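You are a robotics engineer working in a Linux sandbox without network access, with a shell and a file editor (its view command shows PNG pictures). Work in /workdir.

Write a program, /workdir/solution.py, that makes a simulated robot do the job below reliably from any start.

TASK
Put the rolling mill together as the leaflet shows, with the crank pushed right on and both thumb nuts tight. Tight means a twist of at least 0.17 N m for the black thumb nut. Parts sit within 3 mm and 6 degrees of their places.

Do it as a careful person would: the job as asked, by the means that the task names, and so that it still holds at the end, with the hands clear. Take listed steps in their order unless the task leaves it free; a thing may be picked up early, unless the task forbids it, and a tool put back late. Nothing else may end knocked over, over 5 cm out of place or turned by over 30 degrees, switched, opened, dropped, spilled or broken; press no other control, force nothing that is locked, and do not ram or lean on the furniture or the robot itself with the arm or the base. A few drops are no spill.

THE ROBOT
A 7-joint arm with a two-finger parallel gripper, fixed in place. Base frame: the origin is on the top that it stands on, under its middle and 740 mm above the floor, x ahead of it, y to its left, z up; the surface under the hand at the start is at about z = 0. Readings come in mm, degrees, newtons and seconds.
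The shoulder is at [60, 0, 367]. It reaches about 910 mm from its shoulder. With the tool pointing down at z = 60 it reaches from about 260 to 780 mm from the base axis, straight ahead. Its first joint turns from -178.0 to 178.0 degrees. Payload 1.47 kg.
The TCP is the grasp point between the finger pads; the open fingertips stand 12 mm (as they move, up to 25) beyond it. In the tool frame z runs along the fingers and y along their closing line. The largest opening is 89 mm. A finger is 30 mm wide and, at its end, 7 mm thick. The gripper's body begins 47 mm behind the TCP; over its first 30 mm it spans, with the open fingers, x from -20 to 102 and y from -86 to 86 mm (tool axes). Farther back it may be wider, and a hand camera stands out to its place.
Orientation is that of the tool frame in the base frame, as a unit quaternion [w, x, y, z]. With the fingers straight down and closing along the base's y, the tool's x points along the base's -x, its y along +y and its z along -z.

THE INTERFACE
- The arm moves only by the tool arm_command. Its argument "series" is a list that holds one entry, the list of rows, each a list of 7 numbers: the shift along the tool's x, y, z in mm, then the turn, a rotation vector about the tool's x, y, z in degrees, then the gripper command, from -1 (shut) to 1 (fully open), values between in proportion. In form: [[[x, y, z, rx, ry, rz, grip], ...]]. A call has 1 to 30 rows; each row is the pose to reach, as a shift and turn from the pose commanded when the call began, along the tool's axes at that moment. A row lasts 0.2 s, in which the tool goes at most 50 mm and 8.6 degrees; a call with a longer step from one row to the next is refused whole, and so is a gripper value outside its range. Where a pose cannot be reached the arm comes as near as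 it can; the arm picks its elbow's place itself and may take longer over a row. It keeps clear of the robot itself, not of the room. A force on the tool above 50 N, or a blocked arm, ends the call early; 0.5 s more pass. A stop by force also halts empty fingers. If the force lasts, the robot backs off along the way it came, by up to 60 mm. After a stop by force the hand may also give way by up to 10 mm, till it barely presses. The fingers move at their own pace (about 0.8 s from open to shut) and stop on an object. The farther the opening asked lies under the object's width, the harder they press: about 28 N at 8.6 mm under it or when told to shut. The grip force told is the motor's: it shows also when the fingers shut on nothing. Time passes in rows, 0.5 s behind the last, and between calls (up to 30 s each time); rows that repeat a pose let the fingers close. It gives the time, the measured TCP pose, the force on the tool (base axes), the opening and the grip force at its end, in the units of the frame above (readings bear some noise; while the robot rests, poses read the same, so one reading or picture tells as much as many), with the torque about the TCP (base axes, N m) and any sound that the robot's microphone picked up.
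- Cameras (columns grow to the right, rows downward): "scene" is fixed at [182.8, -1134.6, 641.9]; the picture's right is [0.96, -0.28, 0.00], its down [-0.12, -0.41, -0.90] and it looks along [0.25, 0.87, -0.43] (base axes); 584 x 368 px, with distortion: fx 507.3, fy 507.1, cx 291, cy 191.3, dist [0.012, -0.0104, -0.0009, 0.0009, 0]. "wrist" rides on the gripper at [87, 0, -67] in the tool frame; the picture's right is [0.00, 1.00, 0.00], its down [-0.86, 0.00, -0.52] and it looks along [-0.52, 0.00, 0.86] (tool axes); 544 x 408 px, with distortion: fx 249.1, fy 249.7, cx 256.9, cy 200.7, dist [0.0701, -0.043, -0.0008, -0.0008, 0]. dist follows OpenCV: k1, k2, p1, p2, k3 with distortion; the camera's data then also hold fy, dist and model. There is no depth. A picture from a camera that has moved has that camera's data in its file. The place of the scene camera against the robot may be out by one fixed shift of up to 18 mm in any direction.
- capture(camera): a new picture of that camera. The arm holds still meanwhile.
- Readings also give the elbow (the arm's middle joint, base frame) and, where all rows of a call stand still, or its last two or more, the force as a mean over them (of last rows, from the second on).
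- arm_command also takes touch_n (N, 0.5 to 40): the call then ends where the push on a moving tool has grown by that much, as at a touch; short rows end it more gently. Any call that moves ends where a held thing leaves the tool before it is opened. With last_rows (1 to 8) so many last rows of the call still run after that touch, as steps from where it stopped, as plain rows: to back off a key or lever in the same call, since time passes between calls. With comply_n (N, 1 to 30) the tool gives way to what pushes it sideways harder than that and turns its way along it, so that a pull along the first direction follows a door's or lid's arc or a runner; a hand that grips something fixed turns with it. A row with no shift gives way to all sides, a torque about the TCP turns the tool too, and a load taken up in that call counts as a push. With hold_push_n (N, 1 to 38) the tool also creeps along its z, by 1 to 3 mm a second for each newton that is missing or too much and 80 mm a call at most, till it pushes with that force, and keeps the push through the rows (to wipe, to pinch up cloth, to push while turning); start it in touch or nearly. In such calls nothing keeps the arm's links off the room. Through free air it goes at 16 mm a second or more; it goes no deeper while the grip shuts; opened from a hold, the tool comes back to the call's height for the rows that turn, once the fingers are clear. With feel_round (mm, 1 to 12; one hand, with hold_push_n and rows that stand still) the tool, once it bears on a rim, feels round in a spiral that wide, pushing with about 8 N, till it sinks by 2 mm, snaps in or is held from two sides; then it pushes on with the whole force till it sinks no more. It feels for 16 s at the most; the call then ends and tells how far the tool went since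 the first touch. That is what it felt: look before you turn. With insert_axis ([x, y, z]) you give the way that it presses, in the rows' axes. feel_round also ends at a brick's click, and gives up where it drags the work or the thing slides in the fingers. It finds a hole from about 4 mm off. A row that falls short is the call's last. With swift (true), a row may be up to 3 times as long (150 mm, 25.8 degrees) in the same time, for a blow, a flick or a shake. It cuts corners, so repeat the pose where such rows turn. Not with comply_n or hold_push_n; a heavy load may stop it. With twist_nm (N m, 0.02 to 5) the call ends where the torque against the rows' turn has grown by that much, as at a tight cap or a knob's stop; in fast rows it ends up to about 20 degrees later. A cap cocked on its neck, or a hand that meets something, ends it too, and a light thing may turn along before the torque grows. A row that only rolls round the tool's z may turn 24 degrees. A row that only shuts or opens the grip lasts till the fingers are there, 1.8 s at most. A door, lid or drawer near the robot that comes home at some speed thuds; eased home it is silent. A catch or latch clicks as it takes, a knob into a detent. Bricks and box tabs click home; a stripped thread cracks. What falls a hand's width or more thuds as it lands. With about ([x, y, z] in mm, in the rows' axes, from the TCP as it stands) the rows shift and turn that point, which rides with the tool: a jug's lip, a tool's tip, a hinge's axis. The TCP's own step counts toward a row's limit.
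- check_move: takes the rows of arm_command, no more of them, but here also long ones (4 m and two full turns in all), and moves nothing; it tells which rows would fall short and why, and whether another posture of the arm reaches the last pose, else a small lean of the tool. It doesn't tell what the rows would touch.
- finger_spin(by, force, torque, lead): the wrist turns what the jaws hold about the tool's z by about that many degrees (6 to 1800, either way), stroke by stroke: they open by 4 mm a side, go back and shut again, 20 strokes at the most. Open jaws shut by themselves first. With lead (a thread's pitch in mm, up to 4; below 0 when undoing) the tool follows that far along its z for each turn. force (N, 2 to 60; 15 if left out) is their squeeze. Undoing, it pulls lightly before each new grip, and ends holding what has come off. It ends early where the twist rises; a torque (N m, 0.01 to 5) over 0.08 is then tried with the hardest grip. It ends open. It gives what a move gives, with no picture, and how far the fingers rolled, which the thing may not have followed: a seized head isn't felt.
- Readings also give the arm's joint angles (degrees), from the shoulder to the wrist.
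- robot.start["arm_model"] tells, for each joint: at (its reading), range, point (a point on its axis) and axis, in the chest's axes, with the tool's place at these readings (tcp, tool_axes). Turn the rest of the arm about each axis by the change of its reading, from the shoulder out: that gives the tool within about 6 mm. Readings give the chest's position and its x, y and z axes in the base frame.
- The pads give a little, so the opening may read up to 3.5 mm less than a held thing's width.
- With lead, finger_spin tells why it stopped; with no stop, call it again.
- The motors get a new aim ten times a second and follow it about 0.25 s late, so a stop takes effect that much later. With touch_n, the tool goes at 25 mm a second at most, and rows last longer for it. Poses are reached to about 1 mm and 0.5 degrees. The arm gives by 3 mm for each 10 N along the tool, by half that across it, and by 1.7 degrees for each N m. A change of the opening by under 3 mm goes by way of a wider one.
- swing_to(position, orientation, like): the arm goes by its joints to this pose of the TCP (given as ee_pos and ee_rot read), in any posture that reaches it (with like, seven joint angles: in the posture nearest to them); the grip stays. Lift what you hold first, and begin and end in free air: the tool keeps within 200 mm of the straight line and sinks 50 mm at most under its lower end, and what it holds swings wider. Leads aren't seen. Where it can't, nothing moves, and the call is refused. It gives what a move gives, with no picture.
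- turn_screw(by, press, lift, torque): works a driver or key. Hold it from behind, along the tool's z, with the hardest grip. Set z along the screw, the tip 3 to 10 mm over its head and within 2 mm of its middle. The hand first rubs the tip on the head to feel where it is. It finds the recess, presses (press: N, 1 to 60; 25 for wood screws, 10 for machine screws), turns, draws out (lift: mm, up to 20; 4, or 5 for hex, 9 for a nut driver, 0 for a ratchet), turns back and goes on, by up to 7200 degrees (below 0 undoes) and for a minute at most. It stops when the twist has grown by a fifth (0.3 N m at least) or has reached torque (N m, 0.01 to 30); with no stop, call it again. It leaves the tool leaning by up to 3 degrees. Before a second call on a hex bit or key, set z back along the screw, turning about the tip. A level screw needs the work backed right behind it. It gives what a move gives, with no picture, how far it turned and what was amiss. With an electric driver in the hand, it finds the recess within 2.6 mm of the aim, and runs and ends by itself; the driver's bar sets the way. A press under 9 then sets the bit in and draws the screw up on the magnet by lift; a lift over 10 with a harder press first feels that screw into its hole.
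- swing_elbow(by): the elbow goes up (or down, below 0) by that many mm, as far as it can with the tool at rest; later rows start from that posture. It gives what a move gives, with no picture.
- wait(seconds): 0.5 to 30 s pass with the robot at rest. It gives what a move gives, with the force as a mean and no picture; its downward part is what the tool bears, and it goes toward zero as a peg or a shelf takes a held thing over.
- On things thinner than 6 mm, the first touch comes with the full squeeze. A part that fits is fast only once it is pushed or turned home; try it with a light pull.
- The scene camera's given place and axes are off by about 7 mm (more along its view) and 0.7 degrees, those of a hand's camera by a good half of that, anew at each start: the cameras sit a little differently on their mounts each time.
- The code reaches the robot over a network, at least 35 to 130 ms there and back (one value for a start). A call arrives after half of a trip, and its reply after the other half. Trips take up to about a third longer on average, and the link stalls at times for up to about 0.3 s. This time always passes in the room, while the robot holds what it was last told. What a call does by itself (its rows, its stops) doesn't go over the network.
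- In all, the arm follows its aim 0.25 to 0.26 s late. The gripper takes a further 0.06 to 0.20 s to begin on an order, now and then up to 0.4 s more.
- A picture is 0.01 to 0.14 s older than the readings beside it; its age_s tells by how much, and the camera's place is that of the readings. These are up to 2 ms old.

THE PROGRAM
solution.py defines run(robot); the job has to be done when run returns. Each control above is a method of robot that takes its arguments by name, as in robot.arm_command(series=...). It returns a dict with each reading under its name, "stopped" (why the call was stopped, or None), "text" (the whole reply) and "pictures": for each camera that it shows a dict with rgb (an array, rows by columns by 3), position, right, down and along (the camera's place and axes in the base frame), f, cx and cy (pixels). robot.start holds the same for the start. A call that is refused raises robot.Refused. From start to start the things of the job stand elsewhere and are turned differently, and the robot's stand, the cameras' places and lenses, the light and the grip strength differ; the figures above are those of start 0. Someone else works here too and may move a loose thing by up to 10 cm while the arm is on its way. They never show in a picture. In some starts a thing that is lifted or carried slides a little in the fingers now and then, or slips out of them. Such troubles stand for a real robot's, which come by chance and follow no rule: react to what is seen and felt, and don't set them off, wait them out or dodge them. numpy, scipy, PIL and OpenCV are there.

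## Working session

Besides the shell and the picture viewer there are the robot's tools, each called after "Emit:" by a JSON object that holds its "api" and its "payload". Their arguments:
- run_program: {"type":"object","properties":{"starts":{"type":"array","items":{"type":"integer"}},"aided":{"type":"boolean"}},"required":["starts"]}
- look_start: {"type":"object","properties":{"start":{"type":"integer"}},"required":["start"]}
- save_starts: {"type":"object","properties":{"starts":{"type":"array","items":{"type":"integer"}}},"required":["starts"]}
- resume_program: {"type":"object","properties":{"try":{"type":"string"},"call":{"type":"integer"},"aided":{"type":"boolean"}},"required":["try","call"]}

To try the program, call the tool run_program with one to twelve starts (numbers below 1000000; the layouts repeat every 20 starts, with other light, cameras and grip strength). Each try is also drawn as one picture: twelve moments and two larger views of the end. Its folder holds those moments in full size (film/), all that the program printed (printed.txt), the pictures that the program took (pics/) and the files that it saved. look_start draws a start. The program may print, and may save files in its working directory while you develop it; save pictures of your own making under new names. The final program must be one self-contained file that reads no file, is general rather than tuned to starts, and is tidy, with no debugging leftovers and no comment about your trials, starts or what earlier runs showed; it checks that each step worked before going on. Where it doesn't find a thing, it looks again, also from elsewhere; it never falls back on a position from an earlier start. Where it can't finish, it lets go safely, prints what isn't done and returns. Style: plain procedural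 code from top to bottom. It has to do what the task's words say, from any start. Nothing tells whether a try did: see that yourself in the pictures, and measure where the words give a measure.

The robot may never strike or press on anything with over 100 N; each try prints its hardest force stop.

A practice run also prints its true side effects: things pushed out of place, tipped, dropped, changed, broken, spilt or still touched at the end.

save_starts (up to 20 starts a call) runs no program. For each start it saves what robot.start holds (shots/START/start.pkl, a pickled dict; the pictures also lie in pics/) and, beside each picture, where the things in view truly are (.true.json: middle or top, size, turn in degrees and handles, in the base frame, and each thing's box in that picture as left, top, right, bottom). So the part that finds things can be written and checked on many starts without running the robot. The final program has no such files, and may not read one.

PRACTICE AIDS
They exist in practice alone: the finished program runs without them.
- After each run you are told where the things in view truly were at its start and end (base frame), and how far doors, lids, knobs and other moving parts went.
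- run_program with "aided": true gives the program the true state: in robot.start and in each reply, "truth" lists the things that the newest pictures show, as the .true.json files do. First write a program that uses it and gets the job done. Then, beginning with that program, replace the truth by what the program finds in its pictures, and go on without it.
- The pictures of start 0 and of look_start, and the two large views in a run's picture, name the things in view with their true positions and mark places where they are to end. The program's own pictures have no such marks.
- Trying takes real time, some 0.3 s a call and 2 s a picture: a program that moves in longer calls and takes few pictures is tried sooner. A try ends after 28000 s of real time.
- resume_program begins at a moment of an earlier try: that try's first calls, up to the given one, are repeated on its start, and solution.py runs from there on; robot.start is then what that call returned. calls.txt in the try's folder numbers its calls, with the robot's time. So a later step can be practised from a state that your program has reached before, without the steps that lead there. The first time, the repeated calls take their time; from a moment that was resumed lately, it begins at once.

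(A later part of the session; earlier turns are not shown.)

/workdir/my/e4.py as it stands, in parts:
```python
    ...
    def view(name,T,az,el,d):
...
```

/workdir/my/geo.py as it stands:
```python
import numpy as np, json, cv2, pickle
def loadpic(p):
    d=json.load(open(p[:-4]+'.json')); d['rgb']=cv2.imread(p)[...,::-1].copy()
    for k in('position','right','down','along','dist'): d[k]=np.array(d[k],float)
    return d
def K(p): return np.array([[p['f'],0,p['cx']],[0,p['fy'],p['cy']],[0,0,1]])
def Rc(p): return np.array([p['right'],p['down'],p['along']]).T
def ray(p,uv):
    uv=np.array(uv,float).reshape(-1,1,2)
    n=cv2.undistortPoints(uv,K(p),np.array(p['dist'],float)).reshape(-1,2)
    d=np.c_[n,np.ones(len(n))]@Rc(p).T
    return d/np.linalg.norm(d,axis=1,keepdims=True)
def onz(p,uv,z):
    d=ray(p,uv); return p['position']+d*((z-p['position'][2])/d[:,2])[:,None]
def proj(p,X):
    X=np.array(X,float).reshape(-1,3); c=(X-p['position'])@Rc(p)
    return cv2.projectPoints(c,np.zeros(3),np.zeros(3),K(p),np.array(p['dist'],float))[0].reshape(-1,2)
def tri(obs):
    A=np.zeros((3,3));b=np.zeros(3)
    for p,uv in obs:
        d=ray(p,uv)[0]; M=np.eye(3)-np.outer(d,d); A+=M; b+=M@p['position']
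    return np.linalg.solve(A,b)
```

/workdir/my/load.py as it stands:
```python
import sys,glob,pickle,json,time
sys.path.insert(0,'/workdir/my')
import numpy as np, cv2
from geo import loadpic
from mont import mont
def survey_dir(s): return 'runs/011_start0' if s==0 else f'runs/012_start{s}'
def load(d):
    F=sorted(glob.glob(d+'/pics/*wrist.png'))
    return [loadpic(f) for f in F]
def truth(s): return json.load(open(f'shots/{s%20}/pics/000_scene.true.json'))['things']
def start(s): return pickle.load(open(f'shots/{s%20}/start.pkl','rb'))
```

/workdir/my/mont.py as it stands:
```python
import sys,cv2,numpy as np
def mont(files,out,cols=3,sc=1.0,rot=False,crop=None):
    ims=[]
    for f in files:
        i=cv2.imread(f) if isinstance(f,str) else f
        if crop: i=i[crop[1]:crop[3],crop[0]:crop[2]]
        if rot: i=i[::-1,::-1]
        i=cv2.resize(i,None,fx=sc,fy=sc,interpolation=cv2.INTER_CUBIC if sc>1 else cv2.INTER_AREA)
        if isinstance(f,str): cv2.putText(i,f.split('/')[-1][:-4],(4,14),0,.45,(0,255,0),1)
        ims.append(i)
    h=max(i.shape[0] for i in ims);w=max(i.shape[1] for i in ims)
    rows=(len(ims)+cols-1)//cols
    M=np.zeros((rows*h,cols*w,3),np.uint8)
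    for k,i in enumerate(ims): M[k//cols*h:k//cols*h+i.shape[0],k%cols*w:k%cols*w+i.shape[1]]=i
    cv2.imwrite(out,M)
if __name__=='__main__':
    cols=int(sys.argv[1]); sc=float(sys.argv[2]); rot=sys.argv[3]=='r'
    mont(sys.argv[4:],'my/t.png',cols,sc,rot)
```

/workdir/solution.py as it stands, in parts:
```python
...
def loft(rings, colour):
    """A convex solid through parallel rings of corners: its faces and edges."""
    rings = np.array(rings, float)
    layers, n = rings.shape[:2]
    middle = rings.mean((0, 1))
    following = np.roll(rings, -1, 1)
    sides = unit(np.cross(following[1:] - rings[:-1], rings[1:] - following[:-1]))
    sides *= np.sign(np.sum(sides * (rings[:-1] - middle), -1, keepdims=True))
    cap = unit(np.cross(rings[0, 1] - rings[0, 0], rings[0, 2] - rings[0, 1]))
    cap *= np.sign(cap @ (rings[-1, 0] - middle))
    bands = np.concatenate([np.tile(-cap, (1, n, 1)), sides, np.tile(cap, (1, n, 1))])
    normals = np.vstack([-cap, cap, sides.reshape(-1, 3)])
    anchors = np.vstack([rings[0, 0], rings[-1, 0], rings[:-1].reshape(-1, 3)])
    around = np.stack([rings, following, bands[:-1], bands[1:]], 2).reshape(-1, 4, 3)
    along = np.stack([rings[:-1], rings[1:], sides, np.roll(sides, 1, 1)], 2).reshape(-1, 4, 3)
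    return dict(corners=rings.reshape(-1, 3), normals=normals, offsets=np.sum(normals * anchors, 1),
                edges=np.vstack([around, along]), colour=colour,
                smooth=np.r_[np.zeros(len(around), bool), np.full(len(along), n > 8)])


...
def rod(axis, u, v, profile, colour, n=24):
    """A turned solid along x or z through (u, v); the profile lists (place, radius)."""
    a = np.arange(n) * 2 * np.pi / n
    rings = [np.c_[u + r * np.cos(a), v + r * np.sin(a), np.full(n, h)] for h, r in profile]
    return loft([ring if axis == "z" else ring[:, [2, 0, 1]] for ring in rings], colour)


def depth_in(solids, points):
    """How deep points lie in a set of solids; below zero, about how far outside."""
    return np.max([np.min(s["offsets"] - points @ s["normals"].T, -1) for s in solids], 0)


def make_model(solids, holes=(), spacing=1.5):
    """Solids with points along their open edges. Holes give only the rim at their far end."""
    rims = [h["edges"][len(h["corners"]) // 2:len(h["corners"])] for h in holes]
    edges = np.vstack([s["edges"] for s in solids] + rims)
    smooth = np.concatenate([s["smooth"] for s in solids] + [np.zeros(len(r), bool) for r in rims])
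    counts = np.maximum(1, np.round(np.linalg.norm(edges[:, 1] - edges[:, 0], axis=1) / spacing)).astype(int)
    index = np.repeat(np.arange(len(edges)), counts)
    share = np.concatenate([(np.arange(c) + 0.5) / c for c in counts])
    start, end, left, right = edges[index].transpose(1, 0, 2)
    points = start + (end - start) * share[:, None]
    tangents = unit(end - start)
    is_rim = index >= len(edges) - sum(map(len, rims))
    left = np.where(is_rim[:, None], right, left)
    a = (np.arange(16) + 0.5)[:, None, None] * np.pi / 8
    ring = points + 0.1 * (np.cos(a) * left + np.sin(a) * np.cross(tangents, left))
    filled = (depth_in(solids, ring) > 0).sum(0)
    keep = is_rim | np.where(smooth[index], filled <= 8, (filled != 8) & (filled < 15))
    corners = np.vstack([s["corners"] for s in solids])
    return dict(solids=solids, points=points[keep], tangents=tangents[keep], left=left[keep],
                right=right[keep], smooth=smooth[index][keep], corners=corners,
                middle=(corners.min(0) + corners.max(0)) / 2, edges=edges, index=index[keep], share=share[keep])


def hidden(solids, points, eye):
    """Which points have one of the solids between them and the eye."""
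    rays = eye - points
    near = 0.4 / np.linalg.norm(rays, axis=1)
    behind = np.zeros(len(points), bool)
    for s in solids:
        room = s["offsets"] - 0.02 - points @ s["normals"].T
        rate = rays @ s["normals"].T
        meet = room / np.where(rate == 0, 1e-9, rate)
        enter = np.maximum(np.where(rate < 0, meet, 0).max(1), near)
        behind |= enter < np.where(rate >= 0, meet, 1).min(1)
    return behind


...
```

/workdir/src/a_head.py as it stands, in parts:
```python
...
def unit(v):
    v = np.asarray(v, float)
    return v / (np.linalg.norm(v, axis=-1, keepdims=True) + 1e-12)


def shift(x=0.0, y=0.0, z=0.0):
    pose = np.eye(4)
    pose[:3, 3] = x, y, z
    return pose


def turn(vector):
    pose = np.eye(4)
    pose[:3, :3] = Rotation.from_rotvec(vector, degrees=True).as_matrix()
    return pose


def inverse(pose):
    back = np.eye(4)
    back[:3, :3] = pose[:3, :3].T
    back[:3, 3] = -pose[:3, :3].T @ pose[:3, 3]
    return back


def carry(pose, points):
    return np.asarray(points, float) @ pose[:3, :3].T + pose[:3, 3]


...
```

View /workdir/my/t.png

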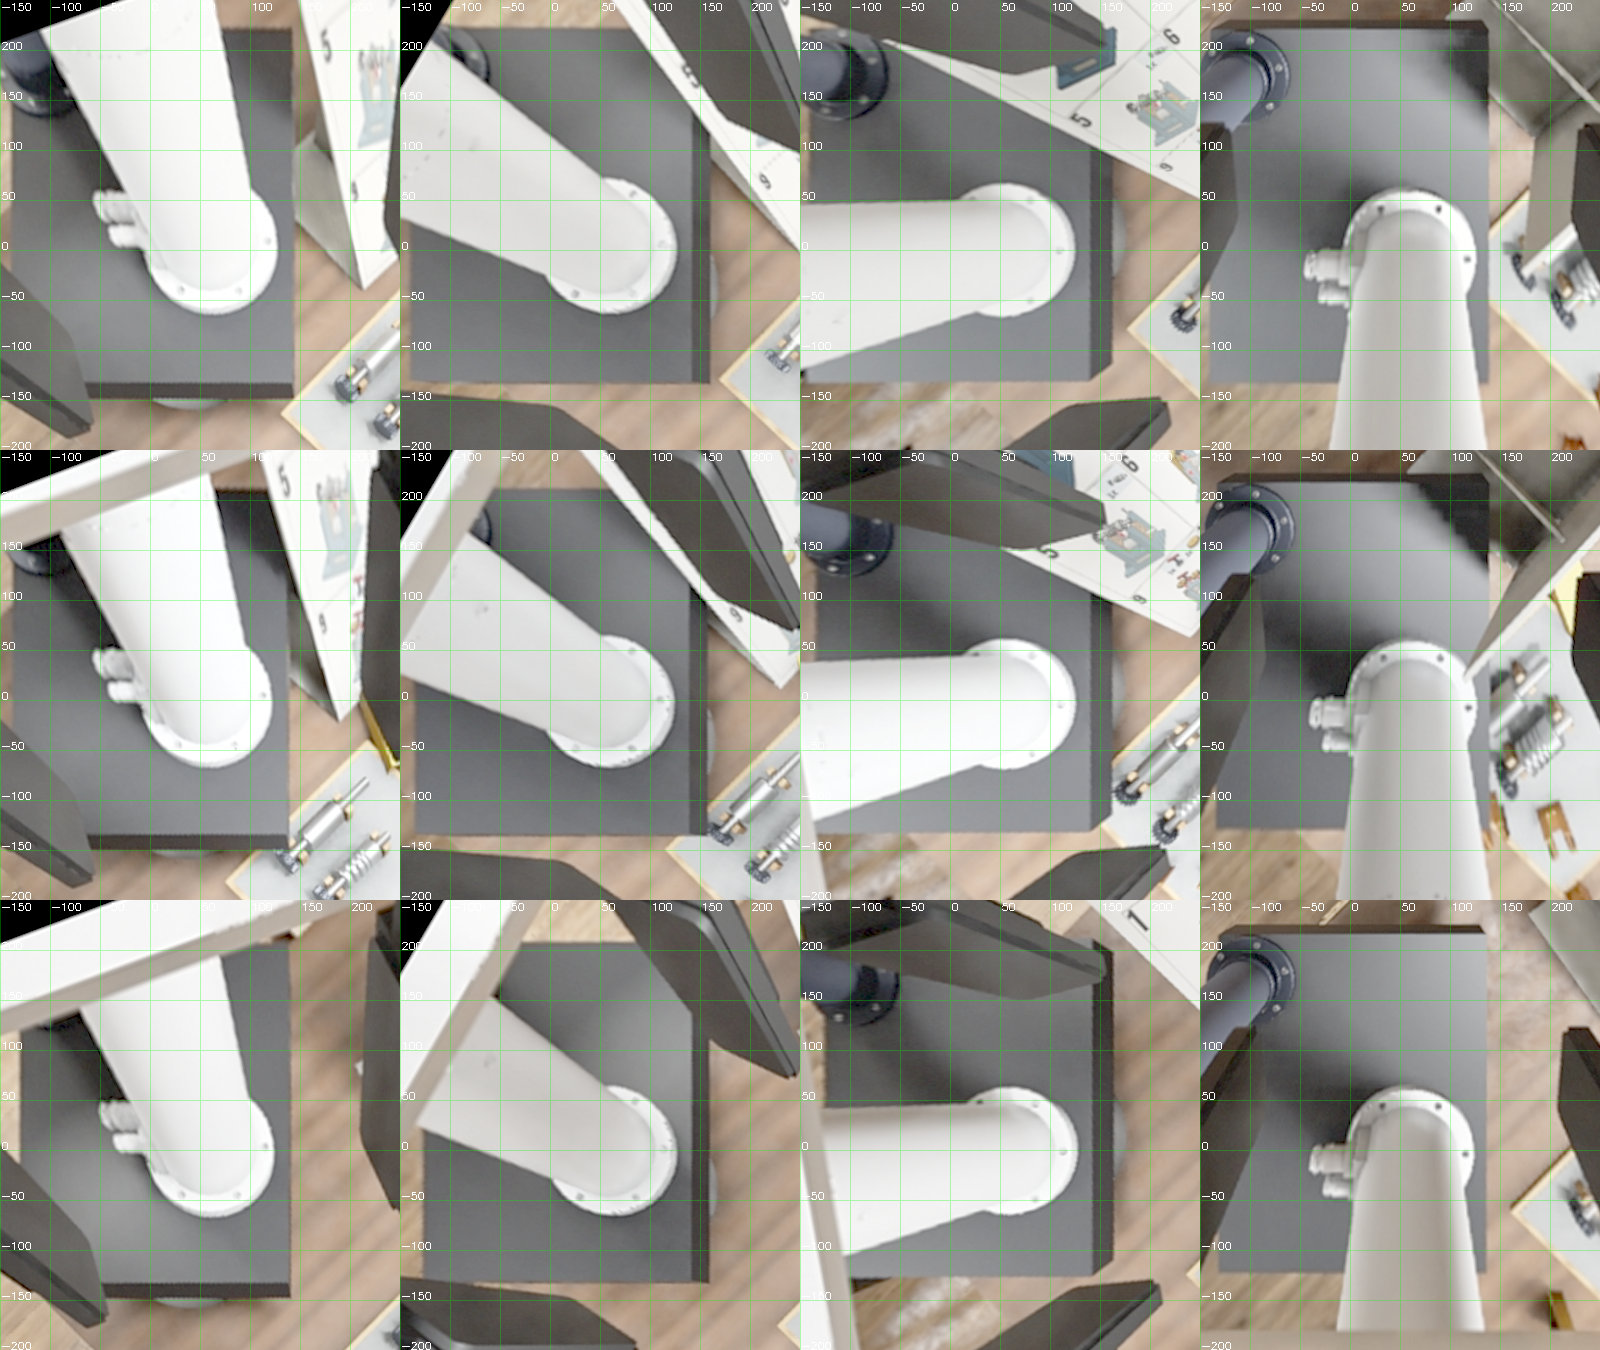

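```bash
cd /workdir
cat > my/v2.py <<'E'
exec(open('my/load.py').read())
from meas import rect,adj
P=pickle.load(open('my/P5b.pkl','rb'))
print(len(P))
import meas
L=meas.L
print([(i,l[0][:8],l[1],l[2]) for i,l in enumerate(L)])
F=[]
for s,c in((0,(638,-5,8)),(1,(740,203,16)),(5,(666,91,16))):
    pass
mont([cv2.resize(p['rgb'][110:290,160:360,::-1],None,fx=1,fy=1) for p in P],'my/t.png',6,1.3)
E
python3 my/v2.py; cat runs/007_start12/printed.txt | head -20; ls runs/007_start12 runs/007_start12/pics | head -50
```

```text
16
[(0, 'frame', 141.0, 35), (1, 'frame', 231.0, 35), (2, 'frame', 321.0, 35), (3, 'frame', 411.0, 35), (4, 'frame', 31.0, 0), (5, 'frame', -59.0, 0), (6, 'bronze b', 81.0, 0), (7, 'bronze b', 81.0, 65), (8, 'bronze b', 36.0, 40), (9, 'bronze b', 281.0, 40), (10, 'bronze b', 351.0, 65), (11, 'steel pr', -54.0, 0), (12, 'steel pr', -54.0, 62), (13, 'steel pr', -9.0, 35), (14, 'yellow g', 179.0, 0), (15, 'yellow g', 179.0, 65), (16, 'yellow g', 359.0, 65), (17, 'yellow g', 269.0, 65), (18, 'yellow g', 314.0, 50), (19, 'yellow g', 379.0, 75), (20, 'yellow g', 134.0, 50), (21, 'grooved ', 135.0, 55), (22, 'grooved ', 315.0, 55), (23, 'grooved ', 45.0, 55), (24, 'grooved ', 135.0, 30), (25, 'long sha', 225.0, 50), (26, 'long sha', 135.0, 45), (27, 'mill top', 77.0, 10), (28, 'brass ad', -1.0, 35), (29, 'brass ad', -46.0, 62), (30, 'red adju', 49.0, 65), (31, 'rolling ', 0.0, 62), (32, 'rolling ', 20.0, 70)]
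runs/007_start12:
calls.txt
film
film.png
log.pkl
pics
printed.txt
solution.py

runs/007_start12/pics:
000_scene.json
000_scene.png
000_wrist.json
000_wrist.png
006_scene.json
006_scene.png
007_wrist.json
007_wrist.png
010_scene.json
010_scene.png
011_wrist.json
011_wrist.png
014_scene.json
014_scene.png
015_wrist.json
015_wrist.png
018_scene.json
018_scene.png
019_wrist.json
019_wrist.png
022_scene.json
022_scene.png
023_wrist.json
023_wrist.png
026_scene.json
026_scene.png
027_wrist.json
027_wrist.png
030_scene.json
030_scene.png
031_wrist.json
031_wrist.png
034_scene.json
034_scene.png
035_wrist.json
035_wrist.png
```

View /workdir/my/t.png

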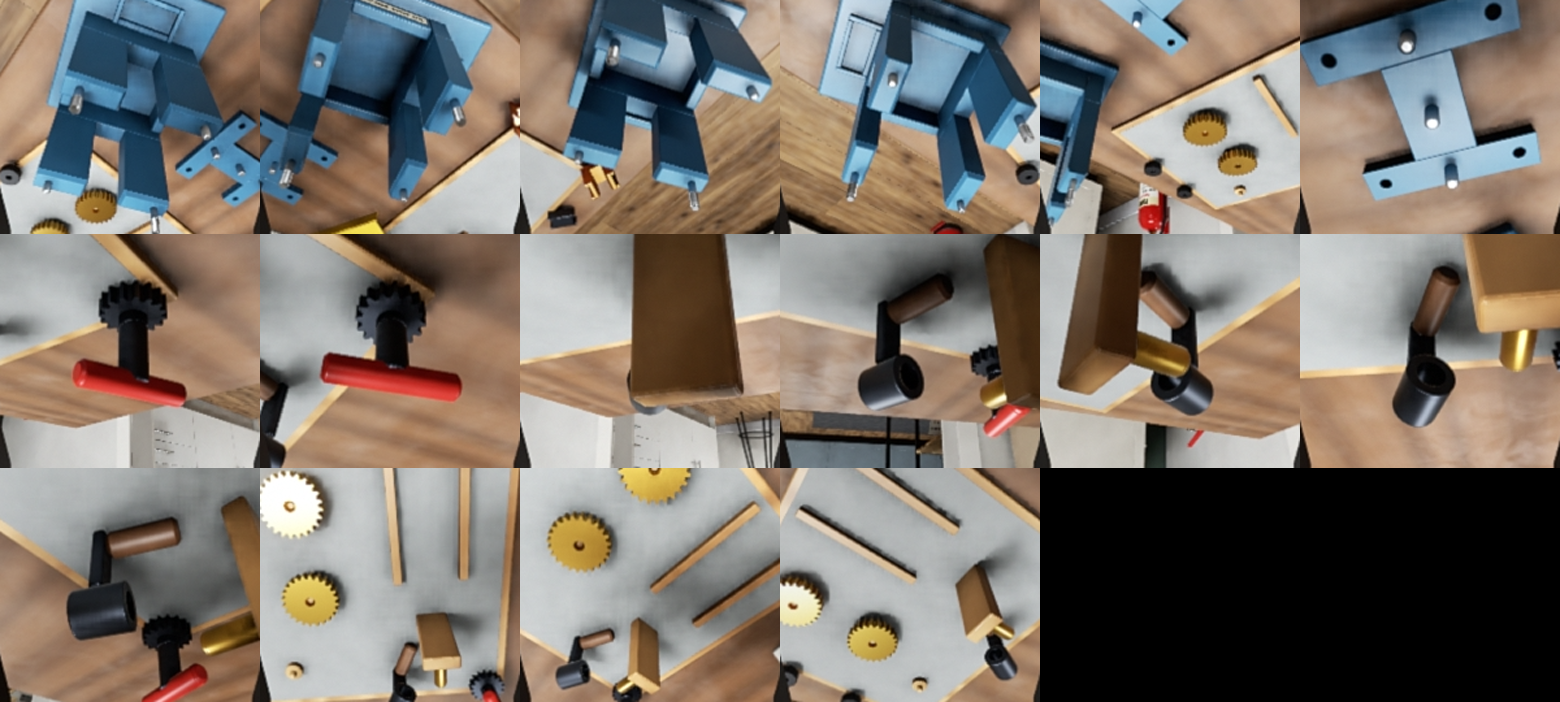

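```bash
cd /workdir && cat > src/b_solid.py <<'E'


# ------------------------------------------------------------------ solids

def loft(rings):
    """A convex solid through parallel rings of corners: its faces and edges."""
    rings = np.array(rings, float)
    n = rings.shape[1]
    middle = rings.mean((0, 1))
    following = np.roll(rings, -1, 1)
    sides = unit(np.cross(following[1:] - rings[:-1], rings[1:] - following[:-1]))
    sides *= np.sign(np.sum(sides * (rings[:-1] - middle), -1, keepdims=True))
    cap = unit(np.cross(rings[0, 1] - rings[0, 0], rings[0, 2] - rings[0, 1]))
    cap *= np.sign(cap @ (rings[-1, 0] - middle))
    bands = np.concatenate([np.tile(-cap, (1, n, 1)), sides, np.tile(cap, (1, n, 1))])
    normals = np.vstack([-cap, cap, sides.reshape(-1, 3)])
    anchors = np.vstack([rings[0, 0], rings[-1, 0], rings[:-1].reshape(-1, 3)])
    around = np.stack([rings, following, bands[:-1], bands[1:]], 2).reshape(-1, 4, 3)
    along = np.stack([rings[:-1], rings[1:], sides, np.roll(sides, 1, 1)], 2).reshape(-1, 4, 3)
    return dict(corners=rings.reshape(-1, 3), normals=normals, offsets=np.sum(normals * anchors, 1),
                edges=np.vstack([around, along]), smooth=np.r_[np.zeros(len(around), bool), np.full(len(along), n > 8)])


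def oblong(x0, x1, y0, y1, z):
    return [(x0, y0, z), (x1, y0, z), (x1, y1, z), (x0, y1, z)]


def box(x0, x1, y0, y1, z0, z1):
    return loft([oblong(x0, x1, y0, y1, z0), oblong(x0, x1, y0, y1, z1)])


def rod(axis, u, v, profile, n=24):
    """A turned solid along x or z through (u, v); the profile lists (place, radius)."""
    a = np.arange(n) * 2 * np.pi / n
    rings = [np.c_[u + r * np.cos(a), v + r * np.sin(a), np.full(n, h)] for h, r in profile]
    return loft([ring if axis == "z" else ring[:, [2, 0, 1]] for ring in rings])


def depth_in(solids, points):
    """How deep points lie in a set of solids; below zero, about how far outside."""
    return np.max([np.min(s["offsets"] - points @ s["normals"].T, -1) for s in solids], 0)


def hidden(solids, points, eye):
    """Which points have one of the solids between them and the eye."""
    rays = eye - points
    near = 0.4 / np.linalg.norm(rays, axis=1)
    behind = np.zeros(len(points), bool)
    for s in solids:
        room = s["offsets"] - 0.02 - points @ s["normals"].T
        rate = rays @ s["normals"].T
        meet = room / np.where(rate == 0, 1e-9, rate)
        enter = np.maximum(np.where(rate < 0, meet, 0).max(1), near)
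        behind |= enter < np.where(rate >= 0, meet, 1).min(1)
    return behind


def make_model(solids, holes=(), spacing=1.5, **traits):
    """Solids with points along their open edges. Holes give only the rim at their far end."""
    rims = [h["edges"][len(h["corners"]) // 2:len(h["corners"])] for h in holes]
    edges = np.vstack([s["edges"] for s in solids] + rims)
    smooth = np.concatenate([s["smooth"] for s in solids] + [np.zeros(len(r), bool) for r in rims])
    counts = np.maximum(1, np.round(np.linalg.norm(edges[:, 1] - edges[:, 0], axis=1) / spacing)).astype(int)
    index = np.repeat(np.arange(len(edges)), counts)
    share = np.concatenate([(np.arange(c) + 0.5) / c for c in counts])
    start, end, left, right = edges[index].transpose(1, 0, 2)
    points = start + (end - start) * share[:, None]
    tangents = unit(end - start)
    is_rim = index >= len(edges) - sum(map(len, rims))
    left = np.where(is_rim[:, None], right, left)
    around = [points + 0.1 * (np.cos(a) * left + np.sin(a) * np.cross(tangents, left))
              for a in (np.arange(16) + 0.5) * np.pi / 8]
    filled = sum(depth_in(solids, ring) > 0 for ring in around)
    keep = is_rim | np.where(smooth[index], filled <= 8, (filled != 8) & (filled < 15))
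    corners = np.vstack([s["corners"] for s in solids])
    middle = (corners.min(0) + corners.max(0)) / 2
    skin = np.vstack([corners, points[keep]])
    skin = skin[np.sort(np.unique(np.round(skin / (2.5 * spacing)), axis=0, return_index=True)[1])]
    return dict(solids=solids, points=points[keep], tangents=tangents[keep], left=left[keep], right=right[keep],
                smooth=smooth[index][keep], corners=corners, skin=skin, middle=middle,
                radius=np.linalg.norm(corners - middle, axis=1).max(), sights={}, **traits)


def edges_in_sight(model, eye):
    """Indices of the edge points that are seen from an eye."""
    rays = eye - model["points"]
    left, right = np.sum(model["left"] * rays, 1) > 0, np.sum(model["right"] * rays, 1) > 0
    facing = np.flatnonzero(np.where(model["smooth"], left != right, left | right))
    return facing[~hidden(model["solids"], model["points"][facing], eye)]
E
cat > src/c_parts.py <<'E'


# ------------------------------------------------------------------- parts

BOTH = (1, -1)
FULL_OPENING = 89.0
LENS_ON_TOOL = shift(87, 0, -67) @ turn(Y * -31.1) @ turn(Z * 90)


def frame_solids():
    solids = [box(-86.5, 57.3, -61.3, 61.3, 0, 12.2), box(-77.2, -73.7, -23, 23, 12.2, 16), box(-53, -49.5, -23, 23, 12.2, 16)]
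    for a in BOTH:
        solids += [box(32 * a, 47.8 * a, -13.7, 13.7, 12.2, 50), box(-32, 32, 40.8 * a, 49.8 * a, 12.2, 38.7),
                   box(-77.2, -49.5, 23 * a, 26.5 * a, 12.2, 16)]
        for b in BOTH:
            post = [oblong(32 * a, 47.8 * a, 13.7 * b, 49.8 * b, z) for z in (12.2, 122.1)]
            top = 148.4 if a == b else 134.6
            solids += [loft(post + [oblong(33.9 * a, 45.9 * a, 15.6 * b, 49.8 * b, 126)]),
                       rod("z", 40 * a, 40 * b, [(126, 2.65), (top, 2.65)], 12)]
    return solids


def flanges(height):
    return [box(8.95 * a, 11.85 * a, 12.9 * b, 16.8 * b, 0, height) for a in BOTH for b in BOTH]


def bearing_solids():
    cheeks = [loft([oblong(-11.85, 11.85, inner * b, 12.9 * b, z) for inner, z in ((6.55, 0), (6.55, 27.3), (8.95, 31))])
              for b in BOTH]
    return [box(-11.85, 11.85, -6.55, 6.55, 0, 9.4)] + cheeks + flanges(31)


def roller_solids(end):
    return [rod("x", 0, 0, [(-27, 14.9), (27, 14.9)]), rod("x", 0, 0, [(-54, 5.9), (-27, 5.9)], 12),
            rod("x", 0, 0, [(27, 5.9), (end, 5.9)], 12), rod("x", 0, 0, [(-64, 16), (-54, 16)])]


def leaflet_solids():
    return [loft([oblong(-207.5, 207.5, 0, 4, 4), oblong(-207.5, 207.5, 144, 148, 260)])]


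def make_models():
    """Each kind of thing with its colour, the ways it may lie, and the turn about z that leaves it alike."""
    upright = [np.eye(4)]
    on_x, on_y = [turn(Y * 90 * a) for a in BOTH], [turn(X * 90 * a) for a in BOTH]
    guard = [box(-9.25, -6.95, -22, 22, 0, 108), box(-6.95, 9.25, -19.7, 19.7, 105.7, 108)]
    guard += [box(-6.95, 9.25, 19.7 * b, 22 * b, 0, 108) for b in BOTH]
    plate = [box(-29, 29, -18, 18, 0, 10)] + [box(29 * a, 51 * a, -51, 51, 0, 10) for a in BOTH]
    plate += [rod("z", x, 0, [(10, 3.9), (23.5, 3.9)], 12) for x in (-40, 0, 40)]
    plate_holes = [rod("z", 40 * a, 40 * b, [(0, 3.5), (10, 3.5)], 12) for a in BOTH for b in BOTH]
    handle = [rod("z", 0, 0, [(0, 16), (10, 16)]), rod("z", 0, 0, [(10, 7.2), (42, 7.2)], 12),
              rod("x", 0, 46.4, [(-28.6, 6), (28.6, 6)], 12)]
    crank = [rod("x", 0, 0, [(-12.35, 11), (12.35, 11)]), box(-5.5, 1.5, -5.4, 5.4, -47, -9),
             rod("x", 0, -39.7, [(1.5, 6.9), (36.5, 6.9)], 12)]
    bores = [rod("x", 0, 0, [(0, 6.3), (12.35 * a, 6.3)], 12) for a in BOTH]
    nut = [rod("z", 0, 0, [(5, 12.3), (15, 12.3)]), rod("z", 0, 0, [(0, 7.5), (5, 7.5)])]
    return {
        "frame": make_model(frame_solids(), spacing=3, paint="blue", rests=upright, period=360),
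        "leaflet": make_model(leaflet_solids(), spacing=6, paint="plain", rests=upright, period=360),
        "post": make_model([box(-6, 6, -14, 14, 0, 72), rod("x", 0, 58.6, [(6, 5), (32, 5)], 12)],
                           paint="wood", rests=upright, period=360),
        "bearing": make_model(bearing_solids(), paint="bronze", rests=upright + on_x[:1] + on_y[:1], period=180),
        "pressure block": make_model([box(-11.85, 11.85, -12.9, 12.9, 0, 12)] + flanges(12),
                                     paint="dark", rests=upright, period=180),
        "long roller": make_model(roller_solids(80), paint="steel", rests=upright, period=360),
        "grooved roller": make_model(roller_solids(52), paint="steel", rests=upright, period=360),
        "guard": make_model(guard, spacing=2, paint="yellow", rests=upright + on_x + on_y, period=360),
        "plate": make_model(plate, plate_holes, spacing=2, paint="blue", rests=upright, period=180),
        "nut": make_model(nut, [rod("z", 0, 0, [(5, 3.2), (15, 3.2)], 12)], paint="dark", rests=upright, period=0),
        "gear": make_model([rod("z", 0, 0, [(0, 24), (10, 24)], 36)], [rod("z", 0, 0, [(0, 4.5), (10, 4.5)], 12)],
                           paint="yellow", rests=upright, period=0),
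        "handle": make_model(handle, paint="red", rests=upright + [turn(X * 103)], period=180),
        "crank": make_model(crank, bores, paint="dark", rests=upright + on_y, period=360),
    }


MODELS = make_models()


def fingertip(gap):
    """How far the fingertips stand beyond the TCP."""
    return np.sqrt(55 ** 2 - (gap / 2 - 9) ** 2) - 30


def finger_solids(gap):
    tip, side = fingertip(gap), gap / 2
    solids = []
    for b in BOTH:
        solids += [loft([oblong(-15, 15, side * b, (side + thick) * b, tip - back) for thick, back in ((7, 0), (13, 17), (13, 38))]),
                   loft([oblong(-17, 17, side * b, (side + 14) * b, tip - 38), oblong(-19, 19, side * b, (side + 42) * b, tip - 61),
                         oblong(-19, 19, 0, 58 * b, -100)])]
    return solids


PALM = [loft([oblong(-20, 20, -50, 50, -47), oblong(-34, 34, -50, 50, -110)]), box(58, 103, -23, 23, -115, -56),
        box(-56, -30, -22, 22, -118, -68), box(-40, 62, -42, 42, -190, -108)]
STAND = [box(-140, 140, -130, 220, 70, 100), rod("z", 0, 0, [(0, 125), (70, 125)], 12), rod("z", 60, 0, [(100, 66), (420, 66)], 12)]
E
cat > src/d_sight.py <<'E'


# ---------------------------------------------------------------- pictures

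now = {"mount": np.eye(4), "white": np.ones(3)}


def make_picture(raw, gap):
    """A picture of the hand camera, with a mask of what the fingers leave free."""
    told = shift(*raw["position"])
    told[:3, :3] = Rotation.from_matrix(np.transpose([raw["right"], raw["down"], raw["along"]])).as_matrix()
    picture = dict(rgb=raw["rgb"], told=told, focus=np.array([raw["f"], raw.get("fy", raw["f"])]),
                   centre=np.array([raw["cx"], raw["cy"]]), dist=np.array(raw.get("dist", np.zeros(5))))
    covered = np.zeros(raw["rgb"].shape[:2], np.uint8)
    for solid in finger_solids(gap) + PALM[:1]:
        seen = carry(inverse(LENS_ON_TOOL @ now["mount"]), solid["corners"])
        pixels = seen[:, :2] / np.maximum(seen[:, 2:], 8) * picture["focus"] + picture["centre"]
        cv2.fillConvexPoly(covered, cv2.convexHull(pixels.astype(np.int32)), 1)
    picture["free"] = cv2.erode(1 - cv2.dilate(covered, np.ones((25, 25))), np.ones((7, 7)), borderValue=0)
    return picture


def eye_of(picture):
    return (picture["told"] @ now["mount"])[:3, 3]


def project(picture, points, mount=None):
    """Pixels of points; those out of the lens's field get a pixel far outside."""
    seen = carry(inverse(picture["told"] @ (now["mount"] if mount is None else mount)), points)
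    depth = np.maximum(seen[..., 2], 1e-3)
    x, y = seen[..., 0] / depth, seen[..., 1] / depth
    k1, k2, p1, p2, k3 = picture["dist"]
    r = x * x + y * y
    scale = 1 + r * (k1 + r * (k2 + r * k3)) + 2 * (p1 * y + p2 * x)
    pixels = np.stack([x * scale + p2 * r, y * scale + p1 * r], -1) * picture["focus"] + picture["centre"]
    return np.where(r[..., None] < 2.3, pixels, -1e4)


def sample(image, pixels, how=cv2.INTER_LINEAR):
    """An image's values at an array of pixels; zero outside it."""
    grid = pixels.astype(np.float32).reshape(-1, pixels.shape[-2], 2)
    return cv2.remap(image, grid, None, how).reshape(pixels.shape[:-1] + image.shape[2:])


def in_view(picture, pixels):
    return sample(picture["free"], pixels, cv2.INTER_NEAREST) > 0


def white_of(pictures):
    """The colour in which the camera shows the arm's white base."""
    spots = np.array([now["shoulder"] + (0, y, z) for y in (-10, 0, 10) for z in range(-230, -140, 10)])
    colours = np.vstack([sample(p["rgb"], project(p, spots)) for p in pictures]).astype(float)
    colours = colours[(colours.min(1) > 100) & (colours.max(1) < 250) & (colours.min(1) > 0.7 * colours.max(1))]
    return np.median(colours / colours[:, 1:2], 0) if len(colours) else np.ones(3)


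PAINTS = ("plain", "blue", "yellow", "red", "bronze", "dark")


def paints(picture):
    """For each pixel, from 0 to 255, how well it matches each paint."""
    def above(value, low, high):
        return np.clip((value - low) / (high - low), 0, 1)

    if "paints" not in picture:
        rgb = cv2.GaussianBlur(picture["rgb"], (0, 0), 0.7).astype(np.float32) / now["white"].astype(np.float32) + 6
        r, g, b = cv2.split(rgb)
        warm, ruddy, golden = (r - b) / (r + b), (r - g) / (r + g), (g - b) / (g + b)
        light = rgb.max(2)
        around = cv2.resize(cv2.medianBlur(picture["rgb"].max(2)[::4, ::4], 21), light.shape[::-1]) + 6.0
        layers = [above(warm, 0.17, 0.11), above(warm, -0.1, -0.18),
                  above(golden, 0.2, 0.3) * above(ruddy, 0.17, 0.12) * above(light, 50, 80),
                  above(ruddy, 0.27, 0.37) * above(golden, 0.18, 0.1), above(warm, 0.36, 0.48) * above(ruddy, 0.08, 0.13) * above(golden, 0.12, 0.2),
                  above(light / around, 0.85, 0.6) * above(warm, 0.16, 0.08) * above(warm, -0.24, -0.16)]
        picture["paints"] = (255 * np.dstack(layers)).astype(np.uint8)
    return picture["paints"]
E
cat > my/v3.py <<'E'
exec(open('my/load.py').read())
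t=time.time()
for f in('a_head','b_solid','c_parts','d_sight'): exec(open(f'src/{f}.py').read())
print(time.time()-t,{k:(len(m['points']),len(m['skin'])) for k,m in MODELS.items()})
now['shoulder']=np.array([60,0,367.])
ims=[]
for s,i in((0,2),(3,8),(4,8),(6,8),(7,2),(8,8)):
    P=[make_picture(p,88.8) for p in load(survey_dir(s))]; now['white']=white_of(P); print(now['white'])
    p=P[i]; a=paints(p)/255.
    col=np.array([[60,60,60],[255,80,0],[0,255,255],[0,0,255],[0,120,255],[255,0,255]])
    im=np.clip(a@col,0,255).astype(np.uint8); o=p['rgb'][...,::-1].copy(); o[p['free']==0,1]=120
    ims+=[o,im]
mont(ims,'my/t.png',4,.8)
E
python3 my/v3.py
```

```text
0.3121795654296875 {'frame': (2032, 630), 'leaflet': (476, 112), 'post': (552, 200), 'bearing': (584, 202), 'pressure block': (276, 88), 'long roller': (2052, 656), 'grooved roller': (1836, 600), 'guard': (624, 192), 'plate': (976, 312), 'nut': (396, 136), 'gear': (492, 176), 'handle': (1080, 405), 'crank': (961, 316)}
[1.00534759 1.         0.98095238]
[1.16575092 1.         0.90136912]
[1.         1.         0.96969697]
[0.9044211  1.         1.02877847]
[1.00995025 1.         0.99004975]
[1.04945055 1.         0.9375    ]
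```

View /workdir/my/t.png

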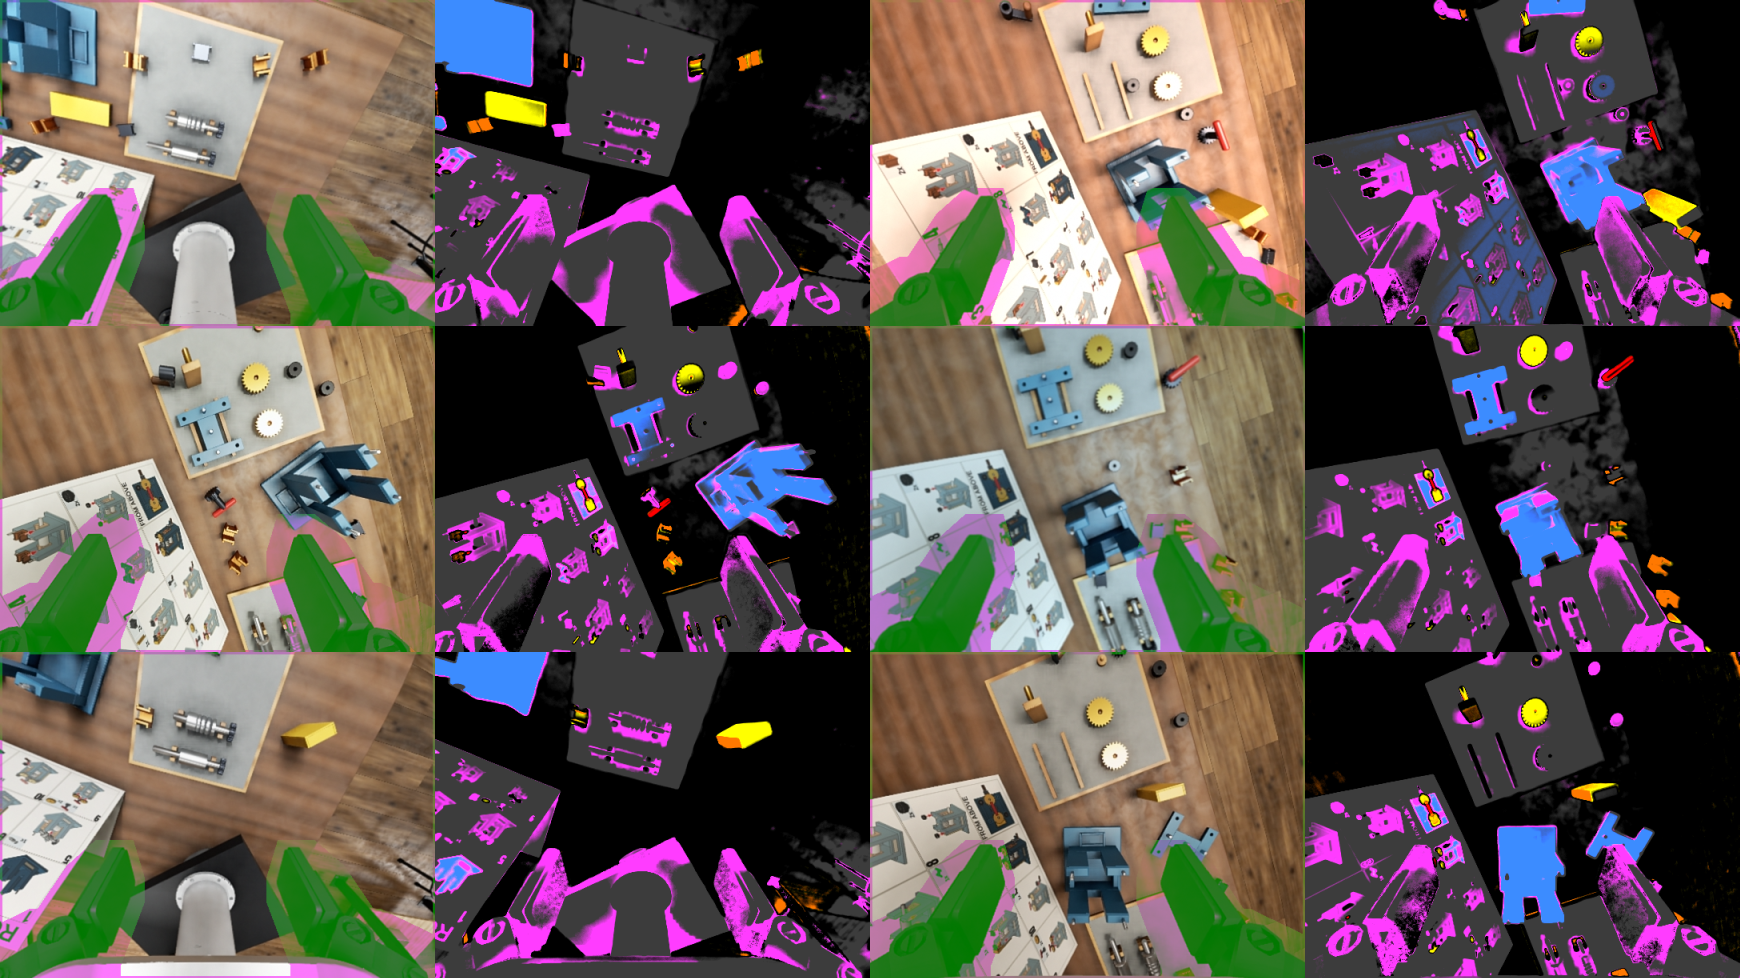

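```bash
cd /workdir && cat > src/d_match.py <<'E'


# ---------------------------------------------------------------- matching

things = []


def shades(picture):
    if "shades" not in picture:
        picture["shades"] = cv2.GaussianBlur((picture["rgb"] / np.float32(255)) ** np.float32(0.8), (0, 0), 0.6)
    return picture["shades"]


def grain(picture):
    """The direction of the edge at each pixel, as a complex number of twice its angle; near 0 where there is none."""
    if "grain" not in picture:
        slope = (cv2.Sobel(shades(picture), -1, 1, 0) + 1j * cv2.Sobel(shades(picture), -1, 0, 1)) / 8
        field = (slope ** 2).sum(2) / ((np.abs(slope) ** 2).sum(2) + 0.03 ** 2)
        picture["grain"] = (field * picture["free"]).astype(np.complex64)
    return picture["grain"]


def centre_of(thing):
    return carry(thing["pose"], MODELS[thing["kind"]]["middle"])


def screened(points, eye, screens):
    """Which points are hidden from an eye by other things."""
    behind = np.zeros(len(points), bool)
    for thing in screens:
        model, back = MODELS[thing["kind"]], inverse(thing["pose"])
        rays, to_thing = unit(points - eye), centre_of(thing) - eye
        near = np.flatnonzero(to_thing @ to_thing - (rays @ to_thing) ** 2 < model["radius"] ** 2)
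        if len(near):
            behind[near] |= hidden(model["solids"], carry(back, points[near]), carry(back, eye))
    return behind


def outline(model, pose, picture, most, screens=()):
    """Some of the model's edge points that a picture shows, their pixels, and the way across each edge."""
    eye = eye_of(picture)
    local = carry(inverse(pose), eye) - model["middle"]
    span = np.linalg.norm(local)
    key = (*np.round(local / span * 12).tolist(), round(np.log(span) * 4))
    if key not in model["sights"]:
        model["sights"][key] = edges_in_sight(model, local + model["middle"]).astype(np.int16)
    seen = model["sights"][key]
    seen = seen[np.linspace(0, len(seen) - 1, min(most, len(seen))).astype(int)]
    points = carry(pose, model["points"][seen])
    pixels, ahead = project(picture, np.stack([points, points + model["tangents"][seen] @ pose[:3, :3].T]))
    keep = in_view(picture, pixels) & ~screened(points, eye, screens) & (np.abs(ahead - pixels).max(1) * span > 60)
    return model["points"][seen[keep]], pixels[keep], unit(ahead - pixels)[keep, ::-1] * (1, -1), keep.mean()


def nearest_edges(picture, pixels, across, spread):
    """How far along each given direction the nearest clear edge lies, and how clear it is."""
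    steps = np.arange(-2 * spread - 2, 2 * spread + 2.01, 0.5)
    line = pixels[:, None] + steps[:, None] * across[:, None]
    before, profile, after = [sample(shades(picture), line + k * across[:, None, ::-1] * (1, -1), cv2.INTER_CUBIC)
                              for k in (-1, 0, 1)]
    profile = (before + profile + after) / 3
    slope = np.linalg.norm(profile[:, 2:] - profile[:, :-2], axis=2)
    slope *= slope > 0.6 * np.linalg.norm(after - before, axis=2)[:, 1:-1]
    a, b, c = slope[:, :-2], slope[:, 1:-1], slope[:, 2:]
    merit = ((b >= a) & (b > c)) * np.minimum(b, 0.15) * np.exp(-0.5 * (steps[2:-2] / spread) ** 2)
    best = merit.argmax(1)
    a, b, c, merit = (v[np.arange(len(pixels)), best] for v in (a, b, c, merit))
    offset = steps[2:-2][best] + 0.25 * (a - c) / np.minimum(a - 2 * b + c, -1e-9)
    return offset * (merit > 0), np.clip((b - 0.015) / 0.05, 0, 1) * (merit > 0)


LOOSE = np.array([20, 20, 20, 15, 15, 15.0])
LEVEL = np.array([20, 20, 20, 0, 0, 15.0])
ON_TABLE = np.array([20, 20, 0, 0, 0, 15.0])


def refine(kind, pose, pictures, play=LOOSE, spreads=(2.5, 1.5, 1, 1), screens=(), calibrate=False, most=300):
    """Draw a model's edges onto those of the pictures. Play is how far the pose may give, along and
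    about the base's axes; with calibrate the camera's seat on the hand gives too."""
    model = MODELS[kind]
    play = np.r_[play, np.array([8, 8, 8, 1, 1, 1.0]) * calibrate]
    free, gone = np.flatnonzero(play), np.zeros(12)

    def changed(step):
        middle = carry(pose, model["middle"])
        return (shift(*(middle + step[:3])) @ turn(step[3:6]) @ shift(*-middle) @ pose,
                now["mount"] @ shift(*step[6:9]) @ turn(step[9:]))

    for spread in spreads:
        trials = [changed(0.1 * np.eye(12)[k]) for k in free]
        rates, offsets, weights = [np.zeros((0, len(free)))], [[]], [[]]
        for picture in pictures:
            points, pixels, across, _ = outline(model, pose, picture, most, screens)
            if len(points) > 5:
                offset, clear = nearest_edges(picture, pixels, across, spread)
                moved = np.array([project(picture, carry(p, points), m) for p, m in trials])
                rates.append(10 * np.sum((moved - pixels) * across, 2).T)
                offsets.append(offset)
                weights.append(clear)
        rates, offsets, weights = np.vstack(rates), np.concatenate(offsets), np.concatenate(weights)
        step, pull = np.zeros(12), 4 / play[free] ** 2
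        for k in range(6):
            trust = weights / (1 + ((offsets - rates @ step[free]) / (spread * max(0.5, 1.1 - 0.2 * k))) ** 2)
            step[free] = np.linalg.solve(rates.T @ (rates * trust[:, None]) + np.diag(pull + 0.05),
                                         rates.T @ (trust * offsets) - pull * gone[free])
        pose, now["mount"] = changed(step)
        gone += step
    return pose


def agreement(kind, pose, pictures, screens=()):
    """The share of a model's edges that the pictures bear out, from 0 to 1."""
    found, total = 0, 0.3
    for picture in pictures:
        points, pixels, across, share = outline(MODELS[kind], pose, picture, 300, screens)
        if len(points) > 5:
            offset, clear = nearest_edges(picture, pixels, across, 1)
            found += share * np.mean(clear * np.exp(-0.5 * (offset / 0.8) ** 2))
            total += share
    return found / max(total - 0.3, 0.6)


def search(kind, spot, place, pictures, rests, reach, pitch, heights=(0, 8)):
    """The best pose for each way to lie, among all turns and all shifts of a spot of the model near a place."""
    model = MODELS[kind]
    grid = np.arange(-reach, reach + 0.1, pitch)
    shifts = np.array(list(itertools.product(grid, grid, heights)))
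    arm = np.linalg.norm((model["corners"] - spot)[:, :2], axis=1).max()
    results = []
    for rest in rests:
        rest = shift(z=-carry(rest, model["corners"])[:, 2].min()) @ rest
        rest = shift(*-carry(rest, spot)[:2]) @ rest
        period = model["period"] if rest[2, 2] > 0.999 else 360
        yaws = np.linspace(0, period, int(np.radians(period) * max(arm, 25) / pitch / 1.6) + 1, endpoint=False)
        poses = [shift(*place[:2]) @ turn(Z * yaw) @ rest for yaw in yaws]
        scores = np.zeros((len(poses), len(shifts)), np.float32)
        for picture in pictures:
            field = grain(picture)
            middle = carry(poses[0], spot)
            moves = np.round(project(picture, middle + shifts) - project(picture, middle)).astype(int) @ (1, field.shape[1])
            for k, pose in enumerate(poses):
                _, pixels, across, share = outline(model, pose, picture, 70)
                if len(pixels):
                    cells = np.round(pixels).astype(int) @ (1, field.shape[1])
                    wanted = ((across @ (1, -1j)) ** 2).astype(np.complex64)
                    scores[k] += (field.take(moves[:, None] + cells, mode="clip") @ wanted).real * share / len(cells)
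        k, j = np.unravel_index(scores.argmax(), scores.shape)
        results.append((scores[k, j] / len(pictures), shift(*shifts[j]) @ poses[k]))
    return sorted(results, key=lambda result: -result[0])


def best_views(pictures, point, count, screens=()):
    """The nearest pictures in which a point is in plain view."""
    around = point + np.array([(0, 0, 0), (15, 0, 0), (-15, 0, 0), (0, 15, 0), (0, -15, 0)])
    clear = [p for p in pictures if np.mean(in_view(p, project(p, around)) & ~screened(around, eye_of(p), screens)) > 0.7]
    return sorted(clear, key=lambda p: np.linalg.norm(eye_of(p) - point))[:count]


def vote(pictures, middle, reach, height, pitch, screens=()):
    """A level grid of points and, for each paint, how well all the pictures that see a point agree on it."""
    steps = np.arange(-reach, reach + 0.1, pitch)
    grid = np.stack(np.meshgrid(middle[0] + steps, middle[1] + steps, height, indexing="ij"), -1)[:, :, 0]
    total, count = np.zeros(grid.shape[:2] + (len(PAINTS),)), np.zeros(grid.shape[:2])
    for picture in pictures:
        pixels = project(picture, grid)
        seen = in_view(picture, pixels)
        seen[seen] = ~screened(grid[seen], eye_of(picture), screens)
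        total += sample(paints(picture), pixels, cv2.INTER_NEAREST) * seen[..., None] / 255
        count += seen
    return grid, total / np.maximum(count, min(len(pictures), 2.5))[..., None]
E
cat > my/v4.py <<'E'
exec(open('my/load.py').read())
for f in('a_head','b_solid','c_parts','d_sight','d_match'): exec(open(f'src/{f}.py').read())
now['shoulder']=np.array([60,0,367.])
ims=[]
for s in(0,3,5,7):
    P=[make_picture(p,88.8) for p in load(survey_dir(s))]; now['white']=white_of(P)
    col=np.array([[90,90,90],[255,80,0],[0,255,255],[0,0,255],[0,120,255],[255,0,255]])
    for z in (60,130,200,240):
        t=time.time();g,v=vote(P,(400,100),640,z,8); 
        ims.append(np.clip((v**3)@col*2,0,255).astype(np.uint8)[::-1,::-1].copy())
    print(time.time()-t)
mont(ims,'my/t.png',4,2)
E
python3 my/v4.py
```

```text
0.026270151138305664
0.0225064754486084
0.022374868392944336
0.022214174270629883
```

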